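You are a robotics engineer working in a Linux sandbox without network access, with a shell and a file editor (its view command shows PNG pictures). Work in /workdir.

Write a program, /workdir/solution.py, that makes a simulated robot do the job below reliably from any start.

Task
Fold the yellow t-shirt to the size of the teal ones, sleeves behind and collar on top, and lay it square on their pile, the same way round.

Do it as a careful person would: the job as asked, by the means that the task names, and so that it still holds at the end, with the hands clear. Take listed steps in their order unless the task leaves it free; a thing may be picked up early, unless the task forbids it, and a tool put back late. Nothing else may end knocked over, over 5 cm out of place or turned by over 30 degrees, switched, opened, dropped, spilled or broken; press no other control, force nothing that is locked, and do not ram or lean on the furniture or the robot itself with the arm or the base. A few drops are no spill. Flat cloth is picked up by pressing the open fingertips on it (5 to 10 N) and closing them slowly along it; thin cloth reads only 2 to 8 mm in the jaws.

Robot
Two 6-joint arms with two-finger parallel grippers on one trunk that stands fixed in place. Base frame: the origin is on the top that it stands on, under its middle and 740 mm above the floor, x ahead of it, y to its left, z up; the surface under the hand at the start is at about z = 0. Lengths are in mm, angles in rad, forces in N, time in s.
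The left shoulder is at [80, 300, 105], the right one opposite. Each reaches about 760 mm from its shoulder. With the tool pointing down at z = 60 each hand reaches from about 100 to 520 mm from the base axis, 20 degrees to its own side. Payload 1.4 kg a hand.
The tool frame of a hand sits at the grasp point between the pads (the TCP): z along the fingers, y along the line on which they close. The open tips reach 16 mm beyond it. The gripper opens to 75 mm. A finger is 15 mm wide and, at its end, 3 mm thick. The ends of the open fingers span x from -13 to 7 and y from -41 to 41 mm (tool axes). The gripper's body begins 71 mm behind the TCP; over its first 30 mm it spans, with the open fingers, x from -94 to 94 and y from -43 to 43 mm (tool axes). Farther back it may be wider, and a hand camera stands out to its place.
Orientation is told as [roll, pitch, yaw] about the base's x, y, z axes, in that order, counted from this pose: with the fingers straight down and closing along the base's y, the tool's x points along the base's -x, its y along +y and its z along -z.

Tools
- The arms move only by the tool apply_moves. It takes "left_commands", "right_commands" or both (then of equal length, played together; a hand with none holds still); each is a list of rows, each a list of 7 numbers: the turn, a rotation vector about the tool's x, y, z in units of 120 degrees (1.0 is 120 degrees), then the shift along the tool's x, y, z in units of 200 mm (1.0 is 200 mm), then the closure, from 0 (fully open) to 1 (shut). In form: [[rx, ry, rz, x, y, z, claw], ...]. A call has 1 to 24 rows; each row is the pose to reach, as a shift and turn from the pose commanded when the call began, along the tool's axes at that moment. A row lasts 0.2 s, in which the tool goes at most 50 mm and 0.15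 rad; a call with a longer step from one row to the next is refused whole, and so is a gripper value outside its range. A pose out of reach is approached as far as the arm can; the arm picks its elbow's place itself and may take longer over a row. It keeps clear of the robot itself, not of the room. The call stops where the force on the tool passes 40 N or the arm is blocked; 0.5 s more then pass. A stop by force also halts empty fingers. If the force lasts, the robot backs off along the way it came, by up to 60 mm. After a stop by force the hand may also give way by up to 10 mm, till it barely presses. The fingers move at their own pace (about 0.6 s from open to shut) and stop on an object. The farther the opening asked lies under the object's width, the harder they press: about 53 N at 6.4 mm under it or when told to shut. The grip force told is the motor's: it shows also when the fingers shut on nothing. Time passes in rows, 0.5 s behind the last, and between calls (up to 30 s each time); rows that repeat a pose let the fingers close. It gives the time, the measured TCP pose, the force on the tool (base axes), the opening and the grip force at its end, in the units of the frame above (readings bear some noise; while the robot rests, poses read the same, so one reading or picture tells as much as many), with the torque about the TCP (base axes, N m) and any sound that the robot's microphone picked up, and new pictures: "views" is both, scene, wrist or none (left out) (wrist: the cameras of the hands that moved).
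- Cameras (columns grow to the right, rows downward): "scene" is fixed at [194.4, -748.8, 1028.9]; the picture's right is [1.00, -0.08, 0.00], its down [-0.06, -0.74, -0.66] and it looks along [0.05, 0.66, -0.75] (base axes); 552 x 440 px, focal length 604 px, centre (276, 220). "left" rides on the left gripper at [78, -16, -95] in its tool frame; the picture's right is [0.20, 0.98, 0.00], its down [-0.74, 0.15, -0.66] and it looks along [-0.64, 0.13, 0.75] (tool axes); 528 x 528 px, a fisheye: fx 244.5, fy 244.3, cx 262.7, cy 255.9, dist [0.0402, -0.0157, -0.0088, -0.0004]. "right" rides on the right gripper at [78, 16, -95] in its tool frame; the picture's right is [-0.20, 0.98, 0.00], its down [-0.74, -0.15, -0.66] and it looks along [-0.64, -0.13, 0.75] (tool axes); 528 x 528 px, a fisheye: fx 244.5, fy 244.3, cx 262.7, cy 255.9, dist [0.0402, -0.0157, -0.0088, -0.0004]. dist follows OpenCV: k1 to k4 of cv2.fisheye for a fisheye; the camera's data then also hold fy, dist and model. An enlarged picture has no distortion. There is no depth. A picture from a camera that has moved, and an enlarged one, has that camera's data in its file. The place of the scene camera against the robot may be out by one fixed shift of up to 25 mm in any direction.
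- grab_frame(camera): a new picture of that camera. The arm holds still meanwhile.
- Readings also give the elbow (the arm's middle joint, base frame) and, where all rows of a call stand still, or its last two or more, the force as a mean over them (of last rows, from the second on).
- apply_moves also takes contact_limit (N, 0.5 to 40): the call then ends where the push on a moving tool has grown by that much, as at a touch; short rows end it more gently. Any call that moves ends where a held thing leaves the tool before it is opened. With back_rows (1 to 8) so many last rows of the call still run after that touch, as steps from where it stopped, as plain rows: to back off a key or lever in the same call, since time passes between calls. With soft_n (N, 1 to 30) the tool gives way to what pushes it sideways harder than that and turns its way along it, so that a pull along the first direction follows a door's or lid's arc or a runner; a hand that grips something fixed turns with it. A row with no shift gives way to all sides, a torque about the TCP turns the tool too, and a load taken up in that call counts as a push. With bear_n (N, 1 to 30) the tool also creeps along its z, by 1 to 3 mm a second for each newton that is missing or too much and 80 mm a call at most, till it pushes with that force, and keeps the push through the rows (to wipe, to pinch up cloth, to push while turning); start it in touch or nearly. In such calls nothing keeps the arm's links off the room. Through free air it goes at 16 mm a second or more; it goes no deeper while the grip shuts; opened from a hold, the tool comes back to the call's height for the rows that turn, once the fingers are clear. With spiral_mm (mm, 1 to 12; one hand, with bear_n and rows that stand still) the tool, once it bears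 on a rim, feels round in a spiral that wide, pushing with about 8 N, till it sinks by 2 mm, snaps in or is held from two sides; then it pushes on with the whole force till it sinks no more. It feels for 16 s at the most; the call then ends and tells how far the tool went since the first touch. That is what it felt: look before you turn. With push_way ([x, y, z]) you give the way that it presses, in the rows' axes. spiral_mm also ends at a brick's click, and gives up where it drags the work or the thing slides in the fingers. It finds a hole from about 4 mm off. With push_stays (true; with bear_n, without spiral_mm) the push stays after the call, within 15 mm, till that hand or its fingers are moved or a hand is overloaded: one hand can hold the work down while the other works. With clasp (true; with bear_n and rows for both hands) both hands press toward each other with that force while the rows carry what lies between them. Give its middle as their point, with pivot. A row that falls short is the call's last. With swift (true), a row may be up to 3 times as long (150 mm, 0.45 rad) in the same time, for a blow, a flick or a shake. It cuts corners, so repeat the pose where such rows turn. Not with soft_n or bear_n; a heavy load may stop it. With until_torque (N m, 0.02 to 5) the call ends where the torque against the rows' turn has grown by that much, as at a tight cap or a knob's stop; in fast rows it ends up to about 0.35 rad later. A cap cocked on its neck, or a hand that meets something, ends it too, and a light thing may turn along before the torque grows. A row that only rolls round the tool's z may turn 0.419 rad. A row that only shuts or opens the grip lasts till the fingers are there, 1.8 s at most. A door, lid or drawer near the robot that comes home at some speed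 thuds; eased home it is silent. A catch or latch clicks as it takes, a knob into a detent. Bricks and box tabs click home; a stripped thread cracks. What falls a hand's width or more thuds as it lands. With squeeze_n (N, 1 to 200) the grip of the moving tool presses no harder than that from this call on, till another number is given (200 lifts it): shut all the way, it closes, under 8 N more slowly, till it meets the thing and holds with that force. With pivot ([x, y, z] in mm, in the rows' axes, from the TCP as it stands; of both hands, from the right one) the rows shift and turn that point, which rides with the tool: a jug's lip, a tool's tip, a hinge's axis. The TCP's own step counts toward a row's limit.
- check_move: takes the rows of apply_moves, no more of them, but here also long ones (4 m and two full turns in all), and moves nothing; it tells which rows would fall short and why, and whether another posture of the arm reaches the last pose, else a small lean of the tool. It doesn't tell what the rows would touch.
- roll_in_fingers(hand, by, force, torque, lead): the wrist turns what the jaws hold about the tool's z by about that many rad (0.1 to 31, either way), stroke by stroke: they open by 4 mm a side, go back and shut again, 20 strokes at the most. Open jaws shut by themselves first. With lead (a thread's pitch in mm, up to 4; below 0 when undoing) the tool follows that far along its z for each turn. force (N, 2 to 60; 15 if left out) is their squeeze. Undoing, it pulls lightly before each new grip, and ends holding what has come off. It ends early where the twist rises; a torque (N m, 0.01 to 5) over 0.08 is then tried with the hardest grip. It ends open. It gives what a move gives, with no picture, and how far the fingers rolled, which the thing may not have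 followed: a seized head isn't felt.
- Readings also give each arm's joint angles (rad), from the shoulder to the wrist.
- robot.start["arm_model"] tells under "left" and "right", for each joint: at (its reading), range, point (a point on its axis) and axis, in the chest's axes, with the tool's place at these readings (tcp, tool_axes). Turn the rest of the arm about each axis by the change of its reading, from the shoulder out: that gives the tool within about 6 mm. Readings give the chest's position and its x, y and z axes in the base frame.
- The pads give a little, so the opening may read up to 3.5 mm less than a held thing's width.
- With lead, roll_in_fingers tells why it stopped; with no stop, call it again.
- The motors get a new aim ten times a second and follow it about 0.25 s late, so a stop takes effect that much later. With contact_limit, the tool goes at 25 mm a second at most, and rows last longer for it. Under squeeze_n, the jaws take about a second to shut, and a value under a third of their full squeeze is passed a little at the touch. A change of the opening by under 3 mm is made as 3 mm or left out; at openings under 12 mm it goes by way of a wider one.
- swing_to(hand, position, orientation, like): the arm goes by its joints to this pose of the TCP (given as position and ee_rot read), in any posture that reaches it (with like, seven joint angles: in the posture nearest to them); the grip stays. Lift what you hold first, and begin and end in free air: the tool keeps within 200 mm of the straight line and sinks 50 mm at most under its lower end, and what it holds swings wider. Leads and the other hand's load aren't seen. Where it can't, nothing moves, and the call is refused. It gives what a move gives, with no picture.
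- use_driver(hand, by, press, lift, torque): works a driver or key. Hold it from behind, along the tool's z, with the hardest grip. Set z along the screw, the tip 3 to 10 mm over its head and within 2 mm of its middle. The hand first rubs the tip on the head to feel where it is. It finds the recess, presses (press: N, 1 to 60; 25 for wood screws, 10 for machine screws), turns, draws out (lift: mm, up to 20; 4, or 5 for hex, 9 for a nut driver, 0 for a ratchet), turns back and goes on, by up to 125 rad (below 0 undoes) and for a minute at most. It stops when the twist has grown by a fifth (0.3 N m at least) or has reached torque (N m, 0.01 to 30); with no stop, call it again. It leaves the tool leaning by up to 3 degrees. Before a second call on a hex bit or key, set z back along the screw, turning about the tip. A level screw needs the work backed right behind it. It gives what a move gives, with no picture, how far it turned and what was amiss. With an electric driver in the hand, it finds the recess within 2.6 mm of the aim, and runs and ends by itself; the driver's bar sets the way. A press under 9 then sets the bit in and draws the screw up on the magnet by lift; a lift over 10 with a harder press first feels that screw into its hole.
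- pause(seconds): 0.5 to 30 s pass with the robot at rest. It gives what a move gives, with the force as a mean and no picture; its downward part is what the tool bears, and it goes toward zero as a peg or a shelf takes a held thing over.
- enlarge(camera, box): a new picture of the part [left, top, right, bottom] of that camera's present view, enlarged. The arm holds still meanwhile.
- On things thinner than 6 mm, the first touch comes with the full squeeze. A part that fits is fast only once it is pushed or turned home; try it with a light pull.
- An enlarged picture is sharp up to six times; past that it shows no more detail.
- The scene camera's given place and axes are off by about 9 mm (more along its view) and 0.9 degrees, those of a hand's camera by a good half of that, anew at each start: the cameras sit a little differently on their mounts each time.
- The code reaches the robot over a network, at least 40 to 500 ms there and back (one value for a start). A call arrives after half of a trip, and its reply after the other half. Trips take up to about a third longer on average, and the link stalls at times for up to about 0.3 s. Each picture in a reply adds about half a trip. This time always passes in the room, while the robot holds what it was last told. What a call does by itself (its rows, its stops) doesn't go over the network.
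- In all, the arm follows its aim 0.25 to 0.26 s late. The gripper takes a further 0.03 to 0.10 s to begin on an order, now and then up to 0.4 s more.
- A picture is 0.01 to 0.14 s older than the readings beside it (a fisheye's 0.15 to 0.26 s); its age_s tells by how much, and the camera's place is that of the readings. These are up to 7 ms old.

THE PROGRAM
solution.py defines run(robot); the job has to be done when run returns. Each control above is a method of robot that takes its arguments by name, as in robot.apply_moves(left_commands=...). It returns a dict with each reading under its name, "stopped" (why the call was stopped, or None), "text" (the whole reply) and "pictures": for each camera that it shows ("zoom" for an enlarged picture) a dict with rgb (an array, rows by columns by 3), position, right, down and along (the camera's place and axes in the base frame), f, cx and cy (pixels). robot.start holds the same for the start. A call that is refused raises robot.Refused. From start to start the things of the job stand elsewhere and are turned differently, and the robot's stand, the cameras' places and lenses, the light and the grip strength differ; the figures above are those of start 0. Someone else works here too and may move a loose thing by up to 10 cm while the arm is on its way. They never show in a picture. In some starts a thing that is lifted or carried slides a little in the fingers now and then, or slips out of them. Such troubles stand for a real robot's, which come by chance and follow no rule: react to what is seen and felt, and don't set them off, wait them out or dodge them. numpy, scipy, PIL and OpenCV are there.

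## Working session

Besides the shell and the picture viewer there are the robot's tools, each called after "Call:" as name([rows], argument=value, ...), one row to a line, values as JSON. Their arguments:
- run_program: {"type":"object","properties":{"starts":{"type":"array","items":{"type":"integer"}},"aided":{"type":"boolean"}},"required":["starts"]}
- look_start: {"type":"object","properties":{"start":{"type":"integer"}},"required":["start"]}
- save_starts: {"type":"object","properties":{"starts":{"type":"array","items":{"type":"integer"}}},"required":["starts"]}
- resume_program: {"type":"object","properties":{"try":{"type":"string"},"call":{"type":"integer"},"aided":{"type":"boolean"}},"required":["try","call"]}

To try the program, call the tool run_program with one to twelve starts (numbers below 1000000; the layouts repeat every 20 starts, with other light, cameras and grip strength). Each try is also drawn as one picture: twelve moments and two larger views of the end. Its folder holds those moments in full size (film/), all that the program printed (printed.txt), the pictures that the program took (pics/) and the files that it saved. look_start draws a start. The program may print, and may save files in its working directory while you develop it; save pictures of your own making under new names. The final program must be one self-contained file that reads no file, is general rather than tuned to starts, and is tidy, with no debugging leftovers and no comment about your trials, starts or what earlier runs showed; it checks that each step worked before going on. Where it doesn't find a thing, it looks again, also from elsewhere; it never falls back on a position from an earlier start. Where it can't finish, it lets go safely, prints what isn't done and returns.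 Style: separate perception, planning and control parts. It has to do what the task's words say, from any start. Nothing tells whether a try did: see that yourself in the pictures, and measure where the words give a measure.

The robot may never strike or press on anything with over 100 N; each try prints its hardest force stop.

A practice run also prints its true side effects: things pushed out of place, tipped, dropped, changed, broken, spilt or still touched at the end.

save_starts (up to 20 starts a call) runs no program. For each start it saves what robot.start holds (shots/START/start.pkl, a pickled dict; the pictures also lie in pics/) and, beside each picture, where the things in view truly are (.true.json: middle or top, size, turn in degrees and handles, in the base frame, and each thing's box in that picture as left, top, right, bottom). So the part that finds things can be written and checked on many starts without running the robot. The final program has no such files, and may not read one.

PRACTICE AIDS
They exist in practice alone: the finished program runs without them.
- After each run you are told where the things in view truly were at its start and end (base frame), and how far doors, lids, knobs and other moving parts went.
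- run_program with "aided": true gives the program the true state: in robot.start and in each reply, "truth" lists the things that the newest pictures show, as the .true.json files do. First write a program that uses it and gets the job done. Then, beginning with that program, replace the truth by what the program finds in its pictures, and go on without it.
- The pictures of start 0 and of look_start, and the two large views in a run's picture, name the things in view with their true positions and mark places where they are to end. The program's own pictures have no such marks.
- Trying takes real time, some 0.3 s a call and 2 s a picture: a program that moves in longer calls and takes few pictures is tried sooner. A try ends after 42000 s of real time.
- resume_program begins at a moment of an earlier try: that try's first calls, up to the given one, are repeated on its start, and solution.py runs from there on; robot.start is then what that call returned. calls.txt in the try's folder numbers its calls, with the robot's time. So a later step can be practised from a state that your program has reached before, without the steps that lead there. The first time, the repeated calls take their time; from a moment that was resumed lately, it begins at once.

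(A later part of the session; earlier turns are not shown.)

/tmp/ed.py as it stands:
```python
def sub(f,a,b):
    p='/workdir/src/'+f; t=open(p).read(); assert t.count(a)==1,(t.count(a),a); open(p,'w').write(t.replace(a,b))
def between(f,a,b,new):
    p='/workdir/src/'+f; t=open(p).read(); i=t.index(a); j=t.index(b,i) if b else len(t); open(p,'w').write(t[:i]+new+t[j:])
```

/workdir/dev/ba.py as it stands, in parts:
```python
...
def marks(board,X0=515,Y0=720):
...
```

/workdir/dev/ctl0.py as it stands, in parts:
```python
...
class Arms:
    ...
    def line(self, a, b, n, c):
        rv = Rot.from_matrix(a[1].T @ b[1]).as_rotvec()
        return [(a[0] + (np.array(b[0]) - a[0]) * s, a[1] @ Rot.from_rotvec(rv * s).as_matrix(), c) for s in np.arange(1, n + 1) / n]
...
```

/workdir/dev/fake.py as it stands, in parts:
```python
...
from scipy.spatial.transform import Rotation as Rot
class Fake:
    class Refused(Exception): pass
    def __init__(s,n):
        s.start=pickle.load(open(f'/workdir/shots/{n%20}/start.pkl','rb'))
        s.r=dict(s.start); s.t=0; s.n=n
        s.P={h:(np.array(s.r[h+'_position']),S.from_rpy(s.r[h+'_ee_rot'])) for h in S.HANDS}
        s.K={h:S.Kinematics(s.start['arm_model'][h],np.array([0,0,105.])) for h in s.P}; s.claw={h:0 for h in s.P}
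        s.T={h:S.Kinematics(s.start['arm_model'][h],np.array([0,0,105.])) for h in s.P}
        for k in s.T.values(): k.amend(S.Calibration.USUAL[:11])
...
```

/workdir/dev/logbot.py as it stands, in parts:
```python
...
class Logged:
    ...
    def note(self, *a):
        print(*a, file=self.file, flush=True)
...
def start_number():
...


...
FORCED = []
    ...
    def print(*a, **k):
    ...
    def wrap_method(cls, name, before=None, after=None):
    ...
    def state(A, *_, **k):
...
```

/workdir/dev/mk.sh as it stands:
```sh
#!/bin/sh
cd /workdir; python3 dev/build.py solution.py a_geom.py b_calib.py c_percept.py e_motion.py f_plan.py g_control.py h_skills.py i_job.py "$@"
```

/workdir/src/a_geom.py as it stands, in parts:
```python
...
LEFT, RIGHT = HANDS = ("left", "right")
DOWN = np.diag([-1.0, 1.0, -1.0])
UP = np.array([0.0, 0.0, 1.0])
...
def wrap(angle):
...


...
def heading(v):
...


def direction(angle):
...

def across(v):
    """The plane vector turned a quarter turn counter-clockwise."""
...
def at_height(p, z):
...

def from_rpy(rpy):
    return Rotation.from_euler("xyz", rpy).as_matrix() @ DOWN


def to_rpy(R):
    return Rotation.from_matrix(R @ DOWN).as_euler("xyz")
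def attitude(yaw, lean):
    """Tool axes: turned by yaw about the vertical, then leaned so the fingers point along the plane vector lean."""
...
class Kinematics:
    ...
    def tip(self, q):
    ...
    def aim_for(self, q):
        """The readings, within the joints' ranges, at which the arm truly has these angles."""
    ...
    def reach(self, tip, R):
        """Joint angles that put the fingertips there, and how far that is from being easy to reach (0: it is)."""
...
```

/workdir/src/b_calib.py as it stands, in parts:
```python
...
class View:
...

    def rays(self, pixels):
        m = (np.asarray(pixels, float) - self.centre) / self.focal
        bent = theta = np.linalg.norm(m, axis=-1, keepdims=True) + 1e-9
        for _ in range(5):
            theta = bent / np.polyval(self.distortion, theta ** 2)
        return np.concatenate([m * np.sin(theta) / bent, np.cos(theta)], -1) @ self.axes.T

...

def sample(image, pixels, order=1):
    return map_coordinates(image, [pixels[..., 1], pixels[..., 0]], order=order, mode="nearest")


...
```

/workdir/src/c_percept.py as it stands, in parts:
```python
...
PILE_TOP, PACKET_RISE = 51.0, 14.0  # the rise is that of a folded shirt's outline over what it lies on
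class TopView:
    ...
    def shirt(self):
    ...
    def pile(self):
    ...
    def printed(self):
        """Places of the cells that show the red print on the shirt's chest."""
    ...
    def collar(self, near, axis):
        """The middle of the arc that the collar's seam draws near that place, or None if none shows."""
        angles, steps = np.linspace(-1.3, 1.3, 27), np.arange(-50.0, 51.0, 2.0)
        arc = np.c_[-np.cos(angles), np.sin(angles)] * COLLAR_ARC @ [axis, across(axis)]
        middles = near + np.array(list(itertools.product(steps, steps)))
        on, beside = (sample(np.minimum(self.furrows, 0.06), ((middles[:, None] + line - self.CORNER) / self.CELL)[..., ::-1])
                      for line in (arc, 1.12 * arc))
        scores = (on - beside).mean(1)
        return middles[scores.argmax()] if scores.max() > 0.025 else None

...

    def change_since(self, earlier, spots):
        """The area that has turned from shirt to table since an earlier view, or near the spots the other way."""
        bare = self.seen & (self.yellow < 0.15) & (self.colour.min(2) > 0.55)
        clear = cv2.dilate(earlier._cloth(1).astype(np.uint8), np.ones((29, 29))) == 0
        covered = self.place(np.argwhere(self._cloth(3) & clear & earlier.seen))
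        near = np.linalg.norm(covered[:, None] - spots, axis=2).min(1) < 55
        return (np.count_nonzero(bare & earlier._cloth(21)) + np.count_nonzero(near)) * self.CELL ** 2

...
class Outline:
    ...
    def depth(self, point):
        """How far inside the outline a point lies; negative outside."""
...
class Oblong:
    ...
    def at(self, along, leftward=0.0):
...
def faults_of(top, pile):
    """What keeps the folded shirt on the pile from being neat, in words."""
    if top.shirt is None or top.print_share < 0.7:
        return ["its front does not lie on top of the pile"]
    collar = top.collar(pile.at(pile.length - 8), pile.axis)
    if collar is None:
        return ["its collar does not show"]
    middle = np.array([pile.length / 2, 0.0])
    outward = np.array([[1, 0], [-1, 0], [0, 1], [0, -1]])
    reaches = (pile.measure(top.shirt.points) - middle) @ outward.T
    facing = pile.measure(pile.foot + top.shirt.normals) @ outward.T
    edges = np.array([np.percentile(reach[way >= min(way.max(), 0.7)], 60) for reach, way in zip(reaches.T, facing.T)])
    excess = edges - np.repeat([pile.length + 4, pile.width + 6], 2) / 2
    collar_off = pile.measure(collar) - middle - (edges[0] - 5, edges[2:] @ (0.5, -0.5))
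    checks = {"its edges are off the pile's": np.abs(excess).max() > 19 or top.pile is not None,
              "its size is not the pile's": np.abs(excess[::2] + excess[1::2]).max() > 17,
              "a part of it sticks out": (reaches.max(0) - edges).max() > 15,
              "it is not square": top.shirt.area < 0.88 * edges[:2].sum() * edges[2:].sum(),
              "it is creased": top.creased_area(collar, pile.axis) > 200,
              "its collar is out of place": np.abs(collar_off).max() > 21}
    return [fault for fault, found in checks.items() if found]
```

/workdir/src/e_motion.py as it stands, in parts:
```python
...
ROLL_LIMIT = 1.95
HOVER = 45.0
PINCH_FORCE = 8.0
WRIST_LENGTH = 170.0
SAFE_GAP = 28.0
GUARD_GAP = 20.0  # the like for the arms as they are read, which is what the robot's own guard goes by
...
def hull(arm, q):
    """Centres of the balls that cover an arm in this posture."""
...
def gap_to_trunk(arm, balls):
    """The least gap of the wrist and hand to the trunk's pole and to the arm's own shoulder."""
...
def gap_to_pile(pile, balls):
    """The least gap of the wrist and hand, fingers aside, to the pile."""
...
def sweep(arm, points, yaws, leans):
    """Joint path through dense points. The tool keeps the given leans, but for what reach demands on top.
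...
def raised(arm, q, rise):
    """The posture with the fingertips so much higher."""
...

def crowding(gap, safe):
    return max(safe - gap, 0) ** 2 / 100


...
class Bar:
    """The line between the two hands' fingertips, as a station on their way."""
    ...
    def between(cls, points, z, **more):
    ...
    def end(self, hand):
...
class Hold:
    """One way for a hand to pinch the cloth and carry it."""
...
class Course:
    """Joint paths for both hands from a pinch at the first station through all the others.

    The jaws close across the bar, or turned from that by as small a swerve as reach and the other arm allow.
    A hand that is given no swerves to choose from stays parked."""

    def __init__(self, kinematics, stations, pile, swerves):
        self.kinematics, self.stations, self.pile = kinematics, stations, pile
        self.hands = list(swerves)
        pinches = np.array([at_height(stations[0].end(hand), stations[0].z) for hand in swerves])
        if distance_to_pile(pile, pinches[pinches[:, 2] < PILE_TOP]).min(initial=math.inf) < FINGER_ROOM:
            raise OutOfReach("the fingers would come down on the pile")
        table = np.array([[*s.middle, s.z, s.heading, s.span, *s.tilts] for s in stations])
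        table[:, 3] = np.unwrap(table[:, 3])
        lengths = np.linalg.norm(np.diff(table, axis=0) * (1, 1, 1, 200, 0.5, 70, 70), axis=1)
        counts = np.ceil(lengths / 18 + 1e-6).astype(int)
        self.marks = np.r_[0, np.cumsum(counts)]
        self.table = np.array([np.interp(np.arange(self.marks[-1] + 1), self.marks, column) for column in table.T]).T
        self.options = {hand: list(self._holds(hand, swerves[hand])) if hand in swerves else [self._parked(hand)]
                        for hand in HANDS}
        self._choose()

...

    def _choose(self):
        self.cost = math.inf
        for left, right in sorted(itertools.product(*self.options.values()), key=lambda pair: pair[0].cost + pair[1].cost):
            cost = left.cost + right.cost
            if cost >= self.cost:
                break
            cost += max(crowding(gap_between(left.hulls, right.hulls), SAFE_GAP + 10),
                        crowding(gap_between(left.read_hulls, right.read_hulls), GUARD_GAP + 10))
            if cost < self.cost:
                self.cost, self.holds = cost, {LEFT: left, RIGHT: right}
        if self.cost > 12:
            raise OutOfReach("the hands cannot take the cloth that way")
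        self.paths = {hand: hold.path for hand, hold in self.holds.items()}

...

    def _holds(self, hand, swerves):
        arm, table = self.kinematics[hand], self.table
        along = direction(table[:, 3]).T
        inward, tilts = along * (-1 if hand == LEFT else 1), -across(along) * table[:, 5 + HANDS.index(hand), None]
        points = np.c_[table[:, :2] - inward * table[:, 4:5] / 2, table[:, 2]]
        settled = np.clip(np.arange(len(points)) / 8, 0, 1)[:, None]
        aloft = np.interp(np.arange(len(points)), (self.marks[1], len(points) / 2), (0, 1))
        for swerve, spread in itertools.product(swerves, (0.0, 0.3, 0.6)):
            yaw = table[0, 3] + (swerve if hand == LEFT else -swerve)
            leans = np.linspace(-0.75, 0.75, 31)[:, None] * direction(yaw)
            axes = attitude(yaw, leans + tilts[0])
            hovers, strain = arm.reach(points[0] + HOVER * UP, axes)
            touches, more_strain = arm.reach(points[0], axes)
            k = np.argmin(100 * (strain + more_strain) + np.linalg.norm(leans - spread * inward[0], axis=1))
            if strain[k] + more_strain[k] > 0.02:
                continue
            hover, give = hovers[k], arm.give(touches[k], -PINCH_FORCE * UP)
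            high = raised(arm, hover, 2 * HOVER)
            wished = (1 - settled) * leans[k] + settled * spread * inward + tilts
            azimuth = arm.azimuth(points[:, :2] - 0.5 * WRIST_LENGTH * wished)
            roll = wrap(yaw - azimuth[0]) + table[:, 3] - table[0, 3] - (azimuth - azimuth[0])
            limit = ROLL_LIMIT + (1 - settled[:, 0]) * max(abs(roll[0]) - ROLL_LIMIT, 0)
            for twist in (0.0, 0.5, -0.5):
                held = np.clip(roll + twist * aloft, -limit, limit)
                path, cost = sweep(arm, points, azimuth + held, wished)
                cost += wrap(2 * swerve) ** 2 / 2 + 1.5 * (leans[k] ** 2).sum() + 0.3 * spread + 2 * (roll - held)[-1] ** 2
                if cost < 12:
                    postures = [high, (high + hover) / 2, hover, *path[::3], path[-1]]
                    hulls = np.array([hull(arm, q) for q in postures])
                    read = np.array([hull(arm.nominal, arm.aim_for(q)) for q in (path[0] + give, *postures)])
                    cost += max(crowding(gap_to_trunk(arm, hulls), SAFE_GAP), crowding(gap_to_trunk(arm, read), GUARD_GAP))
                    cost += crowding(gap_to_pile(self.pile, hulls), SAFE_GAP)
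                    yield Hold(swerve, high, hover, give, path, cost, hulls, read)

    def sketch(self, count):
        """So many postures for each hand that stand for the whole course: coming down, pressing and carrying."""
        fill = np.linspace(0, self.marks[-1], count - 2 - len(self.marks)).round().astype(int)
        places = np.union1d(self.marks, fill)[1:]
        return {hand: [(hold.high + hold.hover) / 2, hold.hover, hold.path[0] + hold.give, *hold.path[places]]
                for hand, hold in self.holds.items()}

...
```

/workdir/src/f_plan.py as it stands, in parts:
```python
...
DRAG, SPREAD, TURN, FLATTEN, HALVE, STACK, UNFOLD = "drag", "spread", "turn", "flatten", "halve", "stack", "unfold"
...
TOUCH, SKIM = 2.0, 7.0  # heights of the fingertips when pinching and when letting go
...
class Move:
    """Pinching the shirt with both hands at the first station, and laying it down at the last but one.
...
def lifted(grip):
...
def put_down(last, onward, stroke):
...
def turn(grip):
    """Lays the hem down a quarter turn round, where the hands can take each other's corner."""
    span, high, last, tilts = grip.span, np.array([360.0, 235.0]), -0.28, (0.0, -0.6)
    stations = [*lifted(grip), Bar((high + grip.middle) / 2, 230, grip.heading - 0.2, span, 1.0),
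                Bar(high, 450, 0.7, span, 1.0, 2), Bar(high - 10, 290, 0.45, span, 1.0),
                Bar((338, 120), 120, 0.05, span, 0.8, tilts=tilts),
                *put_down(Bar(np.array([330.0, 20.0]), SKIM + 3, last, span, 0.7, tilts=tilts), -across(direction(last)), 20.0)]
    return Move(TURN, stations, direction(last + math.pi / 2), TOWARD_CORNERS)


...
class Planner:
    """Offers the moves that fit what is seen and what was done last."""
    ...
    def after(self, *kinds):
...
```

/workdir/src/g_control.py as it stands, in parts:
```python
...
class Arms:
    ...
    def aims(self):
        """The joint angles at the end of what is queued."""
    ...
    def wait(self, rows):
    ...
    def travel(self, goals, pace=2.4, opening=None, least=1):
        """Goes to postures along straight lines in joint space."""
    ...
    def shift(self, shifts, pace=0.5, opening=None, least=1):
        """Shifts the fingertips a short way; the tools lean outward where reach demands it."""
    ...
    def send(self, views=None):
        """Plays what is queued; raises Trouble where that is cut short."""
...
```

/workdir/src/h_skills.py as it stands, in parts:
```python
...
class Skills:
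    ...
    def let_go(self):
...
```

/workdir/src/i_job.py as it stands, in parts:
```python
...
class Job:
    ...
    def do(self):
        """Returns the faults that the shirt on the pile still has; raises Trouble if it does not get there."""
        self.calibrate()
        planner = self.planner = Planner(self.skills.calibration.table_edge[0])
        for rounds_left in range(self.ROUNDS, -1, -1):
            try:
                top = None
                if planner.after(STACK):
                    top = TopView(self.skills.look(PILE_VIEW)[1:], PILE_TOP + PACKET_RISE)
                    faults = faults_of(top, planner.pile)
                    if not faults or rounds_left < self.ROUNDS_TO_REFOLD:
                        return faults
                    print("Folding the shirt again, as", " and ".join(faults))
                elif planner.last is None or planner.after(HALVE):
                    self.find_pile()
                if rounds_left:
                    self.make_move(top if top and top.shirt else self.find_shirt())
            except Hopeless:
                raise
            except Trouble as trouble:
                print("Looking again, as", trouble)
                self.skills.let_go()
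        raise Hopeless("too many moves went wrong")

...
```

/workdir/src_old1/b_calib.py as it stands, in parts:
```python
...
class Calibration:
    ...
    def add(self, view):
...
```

```bash
cd /workdir; cat > /tmp/e3.py <<'EOF'
exec(open('/tmp/ed.py').read())
sub('c_percept.py','''    checks = {"its edges''','''    corner_gap = -min(top.shirt.depth(pile.at(0.0, side * pile.width / 2)) for side in (1, -1))
    checks = {"its edges''')
sub('c_percept.py','''top.shirt.area < 0.88 * edges[:2].sum() * edges[2:].sum(),''','''top.shirt.area < 0.88 * edges[:2].sum() * edges[2:].sum() or corner_gap > 25,''')
sub('a_geom.py','''def from_rpy(rpy):
    return Rotation.from_euler("xyz", rpy).as_matrix() @ DOWN


''','')
EOF
python3 /tmp/e3.py; sed -i 's/^class Fake:/S.from_rpy=lambda rpy:Rot.from_euler("xyz",rpy).as_matrix()@S.DOWN\nclass Fake:/' dev/fake.py
python3 dev/build.py /tmp/clean.py a_geom.py b_calib.py c_percept.py e_motion.py f_plan.py g_control.py h_skills.py i_job.py
awk 'length>120{print FILENAME": "FNR": "$0}' src/*.py | cut -c1-175
python3 - <<'EOF'
import ast,re,collections
t=open('/tmp/clean.py').read(); tree=ast.parse(t)
defs=set()
for n in ast.walk(tree):
    if isinstance(n,(ast.FunctionDef,ast.ClassDef)): defs.add(n.name)
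    if isinstance(n,ast.Name) and isinstance(n.ctx,ast.Store): defs.add(n.id)
    if isinstance(n,ast.Attribute) and isinstance(n.ctx,ast.Store): defs.add(n.attr)
    if isinstance(n,ast.alias): defs.add(n.asname or n.name)
used=collections.Counter()
for n in ast.walk(tree):
    if isinstance(n,ast.Name) and isinstance(n.ctx,ast.Load): used[n.id]+=1
    if isinstance(n,ast.Attribute) and isinstance(n.ctx,ast.Load): used[n.attr]+=1
print('unused',sorted(d for d in defs if not used[d]))
for f in ast.walk(tree):
    if isinstance(f,ast.FunctionDef):
        loads={n.id for n in ast.walk(f) if isinstance(n,ast.Name) and isinstance(n.ctx,ast.Load)}
        st={n.id for n in ast.walk(f) if isinstance(n,ast.Name) and isinstance(n.ctx,ast.Store)}|{a.arg for a in f.args.args}
        if st-loads-{'_','self'}: print(f.name,st-loads-{'_','self'})
EOF
```

```text
src/c_percept.py: 90:         on, beside = (sample(np.minimum(self.furrows, 0.06), ((middles[:, None] + line - self.CORNER) / self.CELL)[..., ::-1])
src/c_percept.py: 100:         plain = ((cells < low - 7) | (cells > high + 7)).any(1) & (np.linalg.norm(cells, axis=1) > 70) & (cells[:, 0] < -45)
src/e_motion.py: 68:     cost = 100 * arm.reach(points[:, None], attitude(yaws[:, None], leans[:, None] + extra[:, None] * radial[:, None]))[1]
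src/e_motion.py: 156:         stations = [*self.stations[:2], *(replace(station, span=min(station.span, span)) for station in self.stations[2:])]
src/e_motion.py: 161:         for left, right in sorted(itertools.product(*self.options.values()), key=lambda pair: pair[0].cost + pair[1].cost):
src/e_motion.py: 208:                 cost += wrap(2 * swerve) ** 2 / 2 + 1.5 * (leans[k] ** 2).sum() + 0.3 * spread + 2 * (roll - held)[-1] ** 2
src/e_motion.py: 213:                     cost += max(crowding(gap_to_trunk(arm, hulls), SAFE_GAP), crowding(gap_to_trunk(arm, read), GUARD_GAP))
src/f_plan.py: 52:     return [replace(bar, middle=np.array([x, leftward]), z=z, pace=0.8, rest=0) for x, z in ((400, bar.z), (400, 170), (260, 55))]
src/f_plan.py: 72:     """Takes a badly folded shirt off the pile by its shoulders, which are found from the print, or else by its middle."""
src/f_plan.py: 75:     grip = Bar(chest + (left - right) / 2 * across(axis), PILE_TOP + 9, heading(-across(axis)), max(left + right, 120.0))
src/f_plan.py: 97:                 *put_down(Bar(np.array([330.0, 20.0]), SKIM + 3, last, span, 0.7, tilts=tilts), -across(direction(last)), 20.0)]
src/h_skills.py: 127:                 arms.shift({hand: at_height(goal.end(hand), goal.z) - arms.tip(hand) for hand in course.hands}, goal.pace)
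unused ['_', '__init__', 'on_plane', 'run']
```

```bash
cd /workdir; dev/mk.sh dev/logbot.py dev/e9.py; (cd dev; python3 fake.py 72 f7.py | grep -v "real" > /tmp/before.txt)
cat > /tmp/e4.py <<'EOF'
exec(open('/tmp/ed.py').read())
between('b_calib.py','\n    def rays(self, pixels):','\n\ndef sample(','')
between('c_percept.py','        on, beside = (sample(','        scores = (on','''        cells = [(middles[:, None] + line - self.CORNER) / self.CELL for line in (arc, 1.12 * arc)]
        on, beside = (sample(np.minimum(self.furrows, 0.06), line[..., ::-1]) for line in cells)
''')
between('c_percept.py','        plain = ((cells','\n    def change_since','''        off_print = ((cells < low - 7) | (cells > high + 7)).any(1)
        off_collar = (np.linalg.norm(cells, axis=1) > 70) & (cells[:, 0] < -45)
        return np.count_nonzero(off_print & off_collar) * self.CELL ** 2
''')
sub('e_motion.py','''    cost = 100 * arm.reach(points[:, None], attitude(yaws[:, None], leans[:, None] + extra[:, None] * radial[:, None]))[1]
''','''    choices = attitude(yaws[:, None], leans[:, None] + extra[:, None] * radial[:, None])
    cost = 100 * arm.reach(points[:, None], choices)[1]
''')
between('e_motion.py','        stations = [*self.stations[:2]','\n    def _choose','''        narrow = [replace(station, span=min(station.span, span)) for station in self.stations[2:]]
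        swerves = {hand: [self.holds[hand].swerve] for hand in self.hands}
        return Course(self.kinematics, self.stations[:2] + narrow, self.pile, swerves)
''')
sub('e_motion.py','''        for left, right in sorted(itertools.product(*self.options.values()), key=lambda pair: pair[0].cost + pair[1].cost):
''','''        pairs = itertools.product(*self.options.values())
        for left, right in sorted(pairs, key=lambda pair: pair[0].cost + pair[1].cost):
''')
sub('e_motion.py','''        if self.cost > 12:''','''        if self.cost > self.WORST_COST:''')
sub('e_motion.py','''stays parked."""

''','''stays parked."""

    WORST_COST = 12.0

''')
between('e_motion.py','    def _holds(self, hand, swerves):','    def sketch(','''    def _holds(self, hand, swerves):
        """Yields this hand's holds for each swerve, each inward slant of its fingers and each twist while aloft."""
        arm, table = self.kinematics[hand], self.table
        along = direction(table[:, 3]).T
        inward, tilts = along * (-1 if hand == LEFT else 1), -across(along) * table[:, 5 + HANDS.index(hand), None]
        points = np.c_[table[:, :2] - inward * table[:, 4:5] / 2, table[:, 2]]
        settled = np.clip(np.arange(len(points)) / 8, 0, 1)[:, None]
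        aloft = np.interp(np.arange(len(points)), (self.marks[1], len(points) / 2), (0, 1))
        for swerve, slant in itertools.product(swerves, (0.0, 0.3, 0.6)):
            yaw = table[0, 3] + (swerve if hand == LEFT else -swerve)
            leans = np.linspace(-0.75, 0.75, 31)[:, None] * direction(yaw)
            axes = attitude(yaw, leans + tilts[0])
            hovers, strain = arm.reach(points[0] + HOVER * UP, axes)
            touches, more_strain = arm.reach(points[0], axes)
            k = np.argmin(100 * (strain + more_strain) + np.linalg.norm(leans - slant * inward[0], axis=1))
            if strain[k] + more_strain[k] > 0.02:
                continue
            awkwardness = wrap(2 * swerve) ** 2 / 2 + 1.5 * (leans[k] ** 2).sum() + 0.3 * slant
            wished = (1 - settled) * leans[k] + settled * slant * inward + tilts
            azimuth = arm.azimuth(points[:, :2] - 0.5 * WRIST_LENGTH * wished)
            roll = wrap(yaw - azimuth[0]) + table[:, 3] - table[0, 3] - (azimuth - azimuth[0])
            limit = ROLL_LIMIT + (1 - settled[:, 0]) * max(abs(roll[0]) - ROLL_LIMIT, 0)
            hover, give = hovers[k], arm.give(touches[k], -PINCH_FORCE * UP)
            high = raised(arm, hover, 2 * HOVER)
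            for twist in 0.0, 0.5, -0.5:
                held = np.clip(roll + twist * aloft, -limit, limit)
                path, cost = sweep(arm, points, azimuth + held, wished)
                cost += awkwardness + 2 * (roll - held)[-1] ** 2
                if cost < self.WORST_COST:
                    postures = [high, (high + hover) / 2, hover, *path[::3], path[-1]]
                    hulls = np.array([hull(arm, q) for q in postures])
                    read = np.array([hull(arm.nominal, arm.aim_for(q)) for q in (path[0] + give, *postures)])
                    cost += max(crowding(gap_to_trunk(arm, hulls), SAFE_GAP),
                                crowding(gap_to_trunk(arm, read), GUARD_GAP))
                    cost += crowding(gap_to_pile(self.pile, hulls), SAFE_GAP)
                    yield Hold(swerve, high, hover, give, path, cost, hulls, read)

''')
sub('e_motion.py','''        table = np.array([[*s.middle, s.z, s.heading, s.span, *s.tilts] for s in stations])
''','''        table = np.array([[*s.middle, s.z, s.heading, s.span, *s.tilts] for s in stations])  # made dense below
''')
sub('e_motion.py','''        self.marks = np.r_[0, np.cumsum(counts)]
''','''        self.marks = np.r_[0, np.cumsum(counts)]  # the stations' rows
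''')
sub('e_motion.py','''def crowding(gap, safe):
''','''def crowding(gap, safe):
    """The cost of a gap that is narrower than the safe one."""
''')
sub('f_plan.py','''    return [replace(bar, middle=np.array([x, leftward]), z=z, pace=0.8, rest=0) for x, z in ((400, bar.z), (400, 170), (260, 55))]
''','''    way = (400, bar.z), (400, 170), (260, 55)
    return [replace(bar, middle=np.array([x, leftward]), z=z, pace=0.8, rest=0) for x, z in way]
''')
sub('f_plan.py','by its shoulders, which are found from the print, or else by its middle.','by its shoulders, as found from the print, or else by its middle.')
sub('f_plan.py','''    grip = Bar(chest + (left - right) / 2 * across(axis), PILE_TOP + 9, heading(-across(axis)), max(left + right, 120.0))
''','''    middle = chest + (left - right) / 2 * across(axis)
    grip = Bar(middle, PILE_TOP + 9, heading(-across(axis)), max(left + right, 120.0))
''')
between('f_plan.py','    span, high, last, tilts = grip.span','    return Move(TURN','''    span, high, final, tilts = grip.span, np.array([360.0, 235.0]), -0.28, (0.0, -0.6)
    last = Bar(np.array([330.0, 20.0]), SKIM + 3, final, span, 0.7, tilts=tilts)
    stations = [*lifted(grip), Bar((high + grip.middle) / 2, 230, grip.heading - 0.2, span, 1.0),
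                Bar(high, 450, 0.7, span, 1.0, 2), Bar(high - 10, 290, 0.45, span, 1.0),
                Bar((338, 120), 120, 0.05, span, 0.8, tilts=tilts), *put_down(last, -across(direction(final)), 20.0)]
''')
sub('f_plan.py','direction(last + math.pi / 2)','across(direction(final))')
sub('h_skills.py','''                arms.shift({hand: at_height(goal.end(hand), goal.z) - arms.tip(hand) for hand in course.hands}, goal.pace)
''','''                shifts = {hand: at_height(goal.end(hand), goal.z) - arms.tip(hand) for hand in course.hands}
                arms.shift(shifts, goal.pace)
''')
EOF
python3 /tmp/e4.py; awk 'length>120{print FILENAME": "FNR": "$0}' src/*.py | cut -c1-175
dev/mk.sh dev/logbot.py dev/e9.py; (cd dev; python3 fake.py 72 f7.py | grep -v "real" > /tmp/after.txt); diff /tmp/before.txt /tmp/after.txt | head; wc -l /tmp/after.txt; head -12 src/h_skills.py; grep -n "rays" src/*.py | head
```

```text
354 /tmp/after.txt


OWN_SIDE_VIEWS = np.array([[-0.2, -0.25, 1.95, 1.32, 1.11, 0.83], [-0.08, -0.08, 0.71, 1.44, 1.12, 1.94]])
CROSS_VIEWS = np.array([[1.17, -0.26, 2.11, 1.24, 2.22, -1.47], [1.0, 0.19, 1.5, 0.54, 1.16, -0.72],
                        [0.98, 0.17, 1.37, 1.31, 1.28, 1.48], [0.87, 0.21, 0.65, 1.2, 1.46, 1.93]])
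SHIRT_VIEW = {LEFT: np.array([-0.25, -0.08, 0.71, 1.44, 1.12, 1.94]), RIGHT: CROSS_VIEWS[-1]}
PILE_VIEW = {LEFT: SHIRT_VIEW[LEFT], RIGHT: OWN_SIDE_VIEWS[-1]}
OTHER_VIEW = {LEFT: SHIRT_VIEW[RIGHT], RIGHT: SHIRT_VIEW[LEFT]}


class Skills:
    """Looking, pinching, carrying and letting go."""
src/c_percept.py:32:            rays = points - view.position
src/c_percept.py:33:            weights.append(seen * (1e5 * np.abs(rays[..., 2]) / np.linalg.norm(rays, axis=2) ** 3) ** 2)
```

```bash
cd /workdir; cat > /tmp/e5.py <<'EOF'
exec(open('/tmp/ed.py').read())
sub('h_skills.py','OWN_SIDE_VIEWS = ','''# Joint readings from which a hand's camera looks down on its own side of the table, or across it.
OWN_SIDE_VIEWS = ''')
sub('i_job.py','planner.last is None or planner.after(HALVE):','planner.last is None or planner.after(HALVE, UNFOLD):')
sub('i_job.py','''    except Trouble as trouble:
        job.skills.let_go()
        print(f"Not done''','''    except Exception as trouble:  # whatever ends the job, the hands must not be left holding the shirt
        job.skills.let_go()
        print(f"Not done''')
EOF
python3 /tmp/e5.py
cat > dev/e10.py <<'EOF'


VARIANTS = {}
DROPS = {90: (SPREAD, 2, RIGHT), 91: (TURN, 1, LEFT), 92: (FLATTEN, 1, LEFT), 93: (STACK, 1, LEFT), 94: (STACK, 2, RIGHT)}
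WAIST = {84: 13, 85: -11, 86: 16}


def experiment(bot, wrap_method):
    n = start_number(); state = dict(kind=None, count=0, done=False)
    wrap_method(Job, "approach", after=lambda J, r, top: (state.update(kind=r[0].kind, count=0), bot.note("   # waist", J.planner.waist)))
    def drop(S, course, fault):
        if n in DROPS and not state["done"] and fault.startswith("lost"):
            state["count"] += 1
            if (state["kind"], state["count"]) == DROPS[n][:2]:
                state["done"] = True; hand = DROPS[n][2]; A = S.arms
                for opening in 25.0, 0.0:
                    A.travel({hand: A.aims()[hand]}, pace=1, opening=opening); A.wait(4)
                A.send()
    wrap_method(Skills, "_check_hold", before=drop)
    if n in WAIST:
        wrap_method(Planner, "__init__", after=lambda P, r, e: setattr(P, "waist", P.waist + WAIST[n]))
    if n in (87, 88):
        old = Planner._folding_moves
        def folding(P, top):
            if P.after(FLATTEN) and not state["done"]: state["done"] = True; return iter(())
            return old(P, top)
        Planner._folding_moves = folding
    if n == 89:
        FORCED.append("it is a test"); old_unfold = unfold
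        def by_middle(top, axis, edge):
            top.printed = top.printed[:0]; return old_unfold(top, axis, edge)
        globals()["unfold"] = by_middle
    if n == 95:
        def shifted(J, r):
            if J.planner.after(HALVE) and not state["done"]:
                state["done"] = True; J.planner.pile.foot = J.planner.pile.foot + (30, 50); bot.note("   # pile", J.planner.pile)
        wrap_method(Job, "find_pile", after=shifted)
EOF
dev/mk.sh dev/logbot.py dev/e10.py; cd dev; for n in 84 87 89 95; do python3 fake.py $n f7.py 2>&1 | grep -E "# step|Trace|Error|print|waist" | grep -v "overview" | cut -c1-28 | tr -s ' ' | tr '\n' ' ' | cut -c1-500; echo; done
```

```text
 # step spread cost 2.7 ga  # waist 229.0  # step turn cost 1.2 gap   # waist 229.0  # step flatten cost 4.9 g  # waist 229.0  # step halve cost 0.1 gap  # waist 229.0  # step stack cost 1.5 gap  # waist 229.0  # print Folding the shirt  # step unfold cost 1.1 ga  # waist 229.0  # step spread cost 0.7 ga  # waist 229.0  # step turn cost 1.2 gap   # waist 229.0  # step flatten cost 4.9 g  # waist 229.0  # step halve cost 0.1 gap  # waist 229.0  # step stack cost 1.5 gap  # waist 229.0  # print Fo

 # step spread cost 2.7 ga  # waist 216.0  # step turn cost 1.2 gap   # waist 216.0  # step flatten cost 4.9 g  # waist 216.0  # step spread cost 0.1 ga  # waist 216.0  # step turn cost 0.1 gap   # waist 216.0  # step spread cost 2.7 ga  # waist 216.0  # step turn cost 1.2 gap   # waist 216.0  # step flatten cost 4.9 g  # waist 216.0  # step halve cost 0.1 gap  # waist 216.0  # step stack cost 1.5 gap  # waist 216.0  # print Folding the shirt  # step unfold cost 1.1 ga  # waist 216.0  # step spr

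 # step spread cost 2.7 ga  # waist 216.0  # step turn cost 1.2 gap   # waist 216.0  # step flatten cost 4.9 g  # waist 216.0  # step halve cost 0.1 gap  # waist 216.0  # step stack cost 1.6 gap  # waist 216.0  # print Folding the shirt  # step unfold cost 1.1 ga  # waist 216.0  # step spread cost 0.7 ga  # waist 216.0  # step turn cost 1.2 gap   # waist 216.0  # step flatten cost 4.9 g  # waist 216.0  # step halve cost 0.1 gap  # waist 216.0  # step stack cost 1.6 gap  # waist 216.0  # print Fo

 # step spread cost 2.7 ga  # waist 216.0  # step turn cost 1.2 gap   # waist 216.0  # step flatten cost 4.9 g  # waist 216.0  # step halve cost 0.1 gap  # waist 216.0  # step stack cost 1.5 gap  # waist 216.0  # print Folding the shirt  # step unfold cost 1.1 ga  # waist 216.0  # step spread cost 0.7 ga  # waist 216.0  # step turn cost 1.2 gap   # waist 216.0  # step flatten cost 4.9 g  # waist 216.0  # step halve cost 0.1 gap  # waist 216.0  # step stack cost 1.5 gap  # waist 216.0  # print Fo
```

Call:
run_program(starts=[84,85,86,87,88,89,90,91,92,93,94,95])

```text
start 84: the program ran to its end; ended at 383 s after 112 calls; force stops 0; side effects: none; picture: runs/017_start84/film.png
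truly, at the start (base frame, mm): yellow t-shirt middle [261.0, 213.0, 32.0], its own corners (two of the hem, then the upper outer ends) [[265.0, 134.0, 1.0], [257.0, 206.0, 1.0], [359.0, 262.0, 1.0], [184.0, 158.0, 1.0]], the middle of its top edge [283.0, 297.0, 5.0], 20% lying open; folded teal t-shirt middle [335.0, -178.0, 40.0], turned 83.0 degrees; folded teal t-shirt middle [325.0, -174.0, 19.0], turned 81.0 degrees; white board middle [329.0, -182.0, 5.0], turned 82.0 degrees
truly, at the end (base frame, mm): yellow t-shirt middle [341.0, -176.0, 64.0], its own corners (two of the hem, then the upper outer ends) [[246.0, -152.0, 52.0], [241.0, -118.0, 52.0], [334.0, -180.0, 60.0], [328.0, -144.0, 51.0]], the middle of its top edge [238.0, -158.0, 66.0], 27% lying open
Done.
sim 112 calls, real 6007

start 85: the program ran to its end; ended at 267 s after 81 calls; force stops 0; side effects: none; picture: runs/017_start85/film.png
truly, at the start (base frame, mm): yellow t-shirt middle [279.0, 207.0, 32.0], its own corners (two of the hem, then the upper outer ends) [[275.0, 286.0, 1.0], [283.0, 214.0, 1.0], [181.0, 158.0, 1.0], [356.0, 262.0, 1.0]], the middle of its top edge [257.0, 123.0, 5.0], 20% lying open; folded teal t-shirt middle [334.0, -180.0, 40.0], turned 103.0 degrees; folded teal t-shirt middle [324.0, -192.0, 19.0], turned 101.0 degrees; white board middle [330.0, -185.0, 5.0], turned 102.0 degrees
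truly, at the end (base frame, mm): yellow t-shirt middle [334.0, -176.0, 63.0], its own corners (two of the hem, then the upper outer ends) [[228.0, -212.0, 52.0], [229.0, -179.0, 55.0], [329.0, -193.0, 63.0], [295.0, -139.0, 52.0]], the middle of its top edge [233.0, -194.0, 64.0], 27% lying open
Done.
sim 81 calls, real 4508

start 86: the program ran to its end; ended at 351 s after 103 calls; force stops 0; side effects: none; picture: runs/017_start86/film.png
truly, at the start (base frame, mm): yellow t-shirt middle [279.0, 207.0, 32.0], its own corners (two of the hem, then the upper outer ends) [[275.0, 286.0, 1.0], [283.0, 214.0, 1.0], [181.0, 158.0, 1.0], [356.0, 262.0, 1.0]], the middle of its top edge [257.0, 123.0, 5.0], 20% lying open; folded teal t-shirt middle [310.0, -184.0, 40.0], turned 89.0 degrees; folded teal t-shirt middle [300.0, -186.0, 19.0], turned 87.0 degrees; white board middle [305.0, -189.0, 5.0], turned 88.0 degrees
truly, at the end (base frame, mm): yellow t-shirt middle [331.0, -186.0, 63.0], its own corners (two of the hem, then the upper outer ends) [[234.0, -176.0, 52.0], [217.0, -144.0, 52.0], [304.0, -206.0, 62.0], [336.0, -146.0, 52.0]], the middle of its top edge [231.0, -187.0, 65.0], 29% lying open
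Done.
sim 103 calls, real 5682

start 87: the program ran to its end; ended at 246 s after 70 calls; force stops 0; side effects: none; picture: runs/017_start87/film.png
truly, at the start (base frame, mm): yellow t-shirt middle [279.0, 207.0, 32.0], its own corners (two of the hem, then the upper outer ends) [[275.0, 286.0, 1.0], [283.0, 214.0, 1.0], [181.0, 158.0, 1.0], [356.0, 262.0, 1.0]], the middle of its top edge [257.0, 123.0, 5.0], 20% lying open; folded teal t-shirt middle [318.0, -194.0, 40.0], turned 86.0 degrees; folded teal t-shirt middle [308.0, -193.0, 19.0], turned 83.0 degrees; white board middle [312.0, -198.0, 5.0], turned 85.0 degrees
truly, at the end (base frame, mm): yellow t-shirt middle [318.0, -195.0, 65.0], its own corners (two of the hem, then the upper outer ends) [[227.0, -176.0, 52.0], [227.0, -152.0, 52.0], [305.0, -222.0, 68.0], [286.0, -168.0, 52.0]], the middle of its top edge [218.0, -173.0, 63.0], 27% lying open
Done.
sim 70 calls, real 4161

start 88: the program ran to its end; ended at 265 s after 78 calls; force stops 0; side effects: none; picture: runs/017_start88/film.png
truly, at the start (base frame, mm): yellow t-shirt middle [279.0, 207.0, 32.0], its own corners (two of the hem, then the upper outer ends) [[275.0, 286.0, 1.0], [283.0, 214.0, 1.0], [181.0, 158.0, 1.0], [356.0, 262.0, 1.0]], the middle of its top edge [257.0, 123.0, 5.0], 20% lying open; folded teal t-shirt middle [313.0, -188.0, 40.0], turned 86.0 degrees; folded teal t-shirt middle [303.0, -187.0, 19.0], turned 84.0 degrees; white board middle [308.0, -192.0, 5.0], turned 85.0 degrees
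truly, at the end (base frame, mm): yellow t-shirt middle [314.0, -189.0, 65.0], its own corners (two of the hem, then the upper outer ends) [[219.0, -165.0, 52.0], [219.0, -161.0, 59.0], [317.0, -204.0, 76.0], [291.0, -158.0, 55.0]], the middle of its top edge [212.0, -172.0, 64.0], 26% lying open
Looking again, as the right hand caught no cloth
Done.
sim 78 calls, real 4321

start 89: the program ran to its end; ended at 460 s after 124 calls; force stops 0; side effects: none; picture: runs/017_start89/film.png
truly, at the start (base frame, mm): yellow t-shirt middle [279.0, 207.0, 32.0], its own corners (two of the hem, then the upper outer ends) [[275.0, 286.0, 1.0], [283.0, 214.0, 1.0], [181.0, 158.0, 1.0], [356.0, 262.0, 1.0]], the middle of its top edge [257.0, 123.0, 5.0], 20% lying open; folded teal t-shirt middle [319.0, -181.0, 40.0], turned 83.0 degrees; folded teal t-shirt middle [309.0, -177.0, 19.0], turned 80.0 degrees; white board middle [314.0, -185.0, 5.0], turned 82.0 degrees
truly, at the end (base frame, mm): yellow t-shirt middle [328.0, -181.0, 65.0], its own corners (two of the hem, then the upper outer ends) [[241.0, -161.0, 52.0], [230.0, -134.0, 52.0], [306.0, -218.0, 68.0], [308.0, -159.0, 52.0]], the middle of its top edge [226.0, -160.0, 63.0], 27% lying open
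Folding the shirt again, as it is a test
Done.
sim 124 calls, real 6979

start 90: the program ran to its end; ended at 619 s after 179 calls; force stops 0; side effects: none; picture: runs/017_start90/film.png
truly, at the start (base frame, mm): yellow t-shirt middle [279.0, 207.0, 32.0], its own corners (two of the hem, then the upper outer ends) [[275.0, 286.0, 1.0], [283.0, 214.0, 1.0], [181.0, 158.0, 1.0], [356.0, 262.0, 1.0]], the middle of its top edge [257.0, 123.0, 5.0], 20% lying open; folded teal t-shirt middle [301.0, -189.0, 40.0], turned 77.0 degrees; folded teal t-shirt middle [291.0, -188.0, 19.0], turned 74.0 degrees; white board middle [295.0, -192.0, 5.0], turned 75.0 degrees
truly, at the end (base frame, mm): yellow t-shirt middle [316.0, -183.0, 63.0], its own corners (two of the hem, then the upper outer ends) [[240.0, -132.0, 52.0], [213.0, -124.0, 52.0], [280.0, -190.0, 66.0], [341.0, -107.0, 52.0]], the middle of its top edge [197.0, -175.0, 62.0], 25% lying open
Looking again, as the right hand lost the cloth
Folding the shirt again, as its size is not the pile's
Not done: the shirt is on the pile, but its collar is out of place.
sim 179 calls, real 8737

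start 91: the program ran to its end; ended at 189 s after 51 calls; force stops 0; side effects: none; picture: runs/017_start91/film.png
truly, at the start (base frame, mm): yellow t-shirt middle [279.0, 207.0, 32.0], its own corners (two of the hem, then the upper outer ends) [[275.0, 286.0, 1.0], [283.0, 214.0, 1.0], [181.0, 158.0, 1.0], [356.0, 262.0, 1.0]], the middle of its top edge [257.0, 123.0, 5.0], 20% lying open; folded teal t-shirt middle [289.0, -180.0, 40.0], turned 79.0 degrees; folded teal t-shirt middle [279.0, -178.0, 19.0], turned 76.0 degrees; white board middle [283.0, -183.0, 5.0], turned 77.0 degrees
truly, at the end (base frame, mm): yellow t-shirt middle [301.0, -181.0, 63.0], its own corners (two of the hem, then the upper outer ends) [[214.0, -135.0, 52.0], [192.0, -109.0, 52.0], [282.0, -211.0, 68.0], [322.0, -122.0, 56.0]], the middle of its top edge [197.0, -167.0, 61.0], 26% lying open
Done.
sim 51 calls, real 3172

start 92: the program ran to its end; ended at 385 s after 111 calls; force stops 0; side effects: none; picture: runs/017_start92/film.png
truly, at the start (base frame, mm): yellow t-shirt middle [279.0, 207.0, 32.0], its own corners (two of the hem, then the upper outer ends) [[275.0, 286.0, 1.0], [283.0, 214.0, 1.0], [181.0, 158.0, 1.0], [356.0, 262.0, 1.0]], the middle of its top edge [257.0, 123.0, 5.0], 20% lying open; folded teal t-shirt middle [326.0, -183.0, 40.0], turned 82.0 degrees; folded teal t-shirt middle [317.0, -180.0, 19.0], turned 79.0 degrees; white board middle [321.0, -187.0, 5.0], turned 81.0 degrees
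truly, at the end (base frame, mm): yellow t-shirt middle [334.0, -185.0, 68.0], its own corners (two of the hem, then the upper outer ends) [[285.0, -146.0, 59.0], [239.0, -174.0, 52.0], [314.0, -207.0, 73.0], [329.0, -156.0, 61.0]], the middle of its top edge [237.0, -170.0, 58.0], 25% lying open
Looking again, as the left hand lost the cloth
Done.
sim 111 calls, real 5975

start 93: the program ran to its end; ended at 408 s after 120 calls; force stops 0; side effects: none; picture: runs/017_start93/film.png
truly, at the start (base frame, mm): yellow t-shirt middle [261.0, 213.0, 32.0], its own corners (two of the hem, then the upper outer ends) [[265.0, 134.0, 1.0], [257.0, 206.0, 1.0], [359.0, 262.0, 1.0], [184.0, 158.0, 1.0]], the middle of its top edge [283.0, 297.0, 5.0], 20% lying open; folded teal t-shirt middle [289.0, -183.0, 40.0], turned 86.0 degrees; folded teal t-shirt middle [279.0, -182.0, 19.0], turned 83.0 degrees; white board middle [283.0, -187.0, 5.0], turned 84.0 degrees
truly, at the end (base frame, mm): yellow t-shirt middle [296.0, -182.0, 67.0], its own corners (two of the hem, then the upper outer ends) [[203.0, -160.0, 52.0], [199.0, -144.0, 52.0], [281.0, -223.0, 73.0], [289.0, -160.0, 52.0]], the middle of its top edge [196.0, -163.0, 65.0], 25% lying open
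Looking again, as the left hand lost the cloth
Done.
sim 120 calls, real 6640

start 94: the program ran to its end; ended at 559 s after 171 calls; force stops 0; side effects: none; picture: runs/017_start94/film.png
truly, at the start (base frame, mm): yellow t-shirt middle [279.0, 207.0, 32.0], its own corners (two of the hem, then the upper outer ends) [[275.0, 286.0, 1.0], [283.0, 214.0, 1.0], [181.0, 158.0, 1.0], [356.0, 262.0, 1.0]], the middle of its top edge [257.0, 123.0, 5.0], 20% lying open; folded teal t-shirt middle [314.0, -173.0, 40.0], turned 100.0 degrees; folded teal t-shirt middle [304.0, -185.0, 19.0], turned 98.0 degrees; white board middle [310.0, -179.0, 5.0], turned 99.0 degrees
truly, at the end (base frame, mm): yellow t-shirt middle [329.0, -171.0, 62.0], its own corners (two of the hem, then the upper outer ends) [[227.0, -155.0, 52.0], [200.0, -157.0, 52.0], [311.0, -199.0, 63.0], [332.0, -113.0, 52.0]], the middle of its top edge [230.0, -199.0, 62.0], 27% lying open
Looking again, as the right hand lost the cloth
Done.
sim 171 calls, real 8295

start 95: the program ran to its end; ended at 244 s after 74 calls; force stops 0; side effects: none; picture: runs/017_start95/film.png
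truly, at the start (base frame, mm): yellow t-shirt middle [261.0, 213.0, 32.0], its own corners (two of the hem, then the upper outer ends) [[265.0, 134.0, 1.0], [257.0, 206.0, 1.0], [359.0, 262.0, 1.0], [184.0, 158.0, 1.0]], the middle of its top edge [283.0, 297.0, 5.0], 20% lying open; folded teal t-shirt middle [306.0, -192.0, 40.0], turned 86.0 degrees; folded teal t-shirt middle [296.0, -191.0, 19.0], turned 83.0 degrees; white board middle [301.0, -196.0, 5.0], turned 85.0 degrees
truly, at the end (base frame, mm): yellow t-shirt middle [342.0, -131.0, 50.0], its own corners (two of the hem, then the upper outer ends) [[248.0, -115.0, 52.0], [239.0, -91.0, 41.0], [310.0, -140.0, 65.0], [347.0, -100.0, 16.0]], the middle of its top edge [231.0, -134.0, 62.0], 24% lying open
Folding the shirt again, as its edges are off the pile's and its size is not the pile's and it is not square
Looking again, as the left hand caught no cloth
Folding the shirt again, as its edges are off the pile's and its size is not the pile's and it is not square
Looking again, as the left hand caught no cloth
Folding the shirt again, as its edges are off the pile's and its size is not the pile's and it is not square
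Not done: the shirt is not folded on the pile, as the hands cannot take the shirt as it lies.
sim 74 calls, real 4173
```

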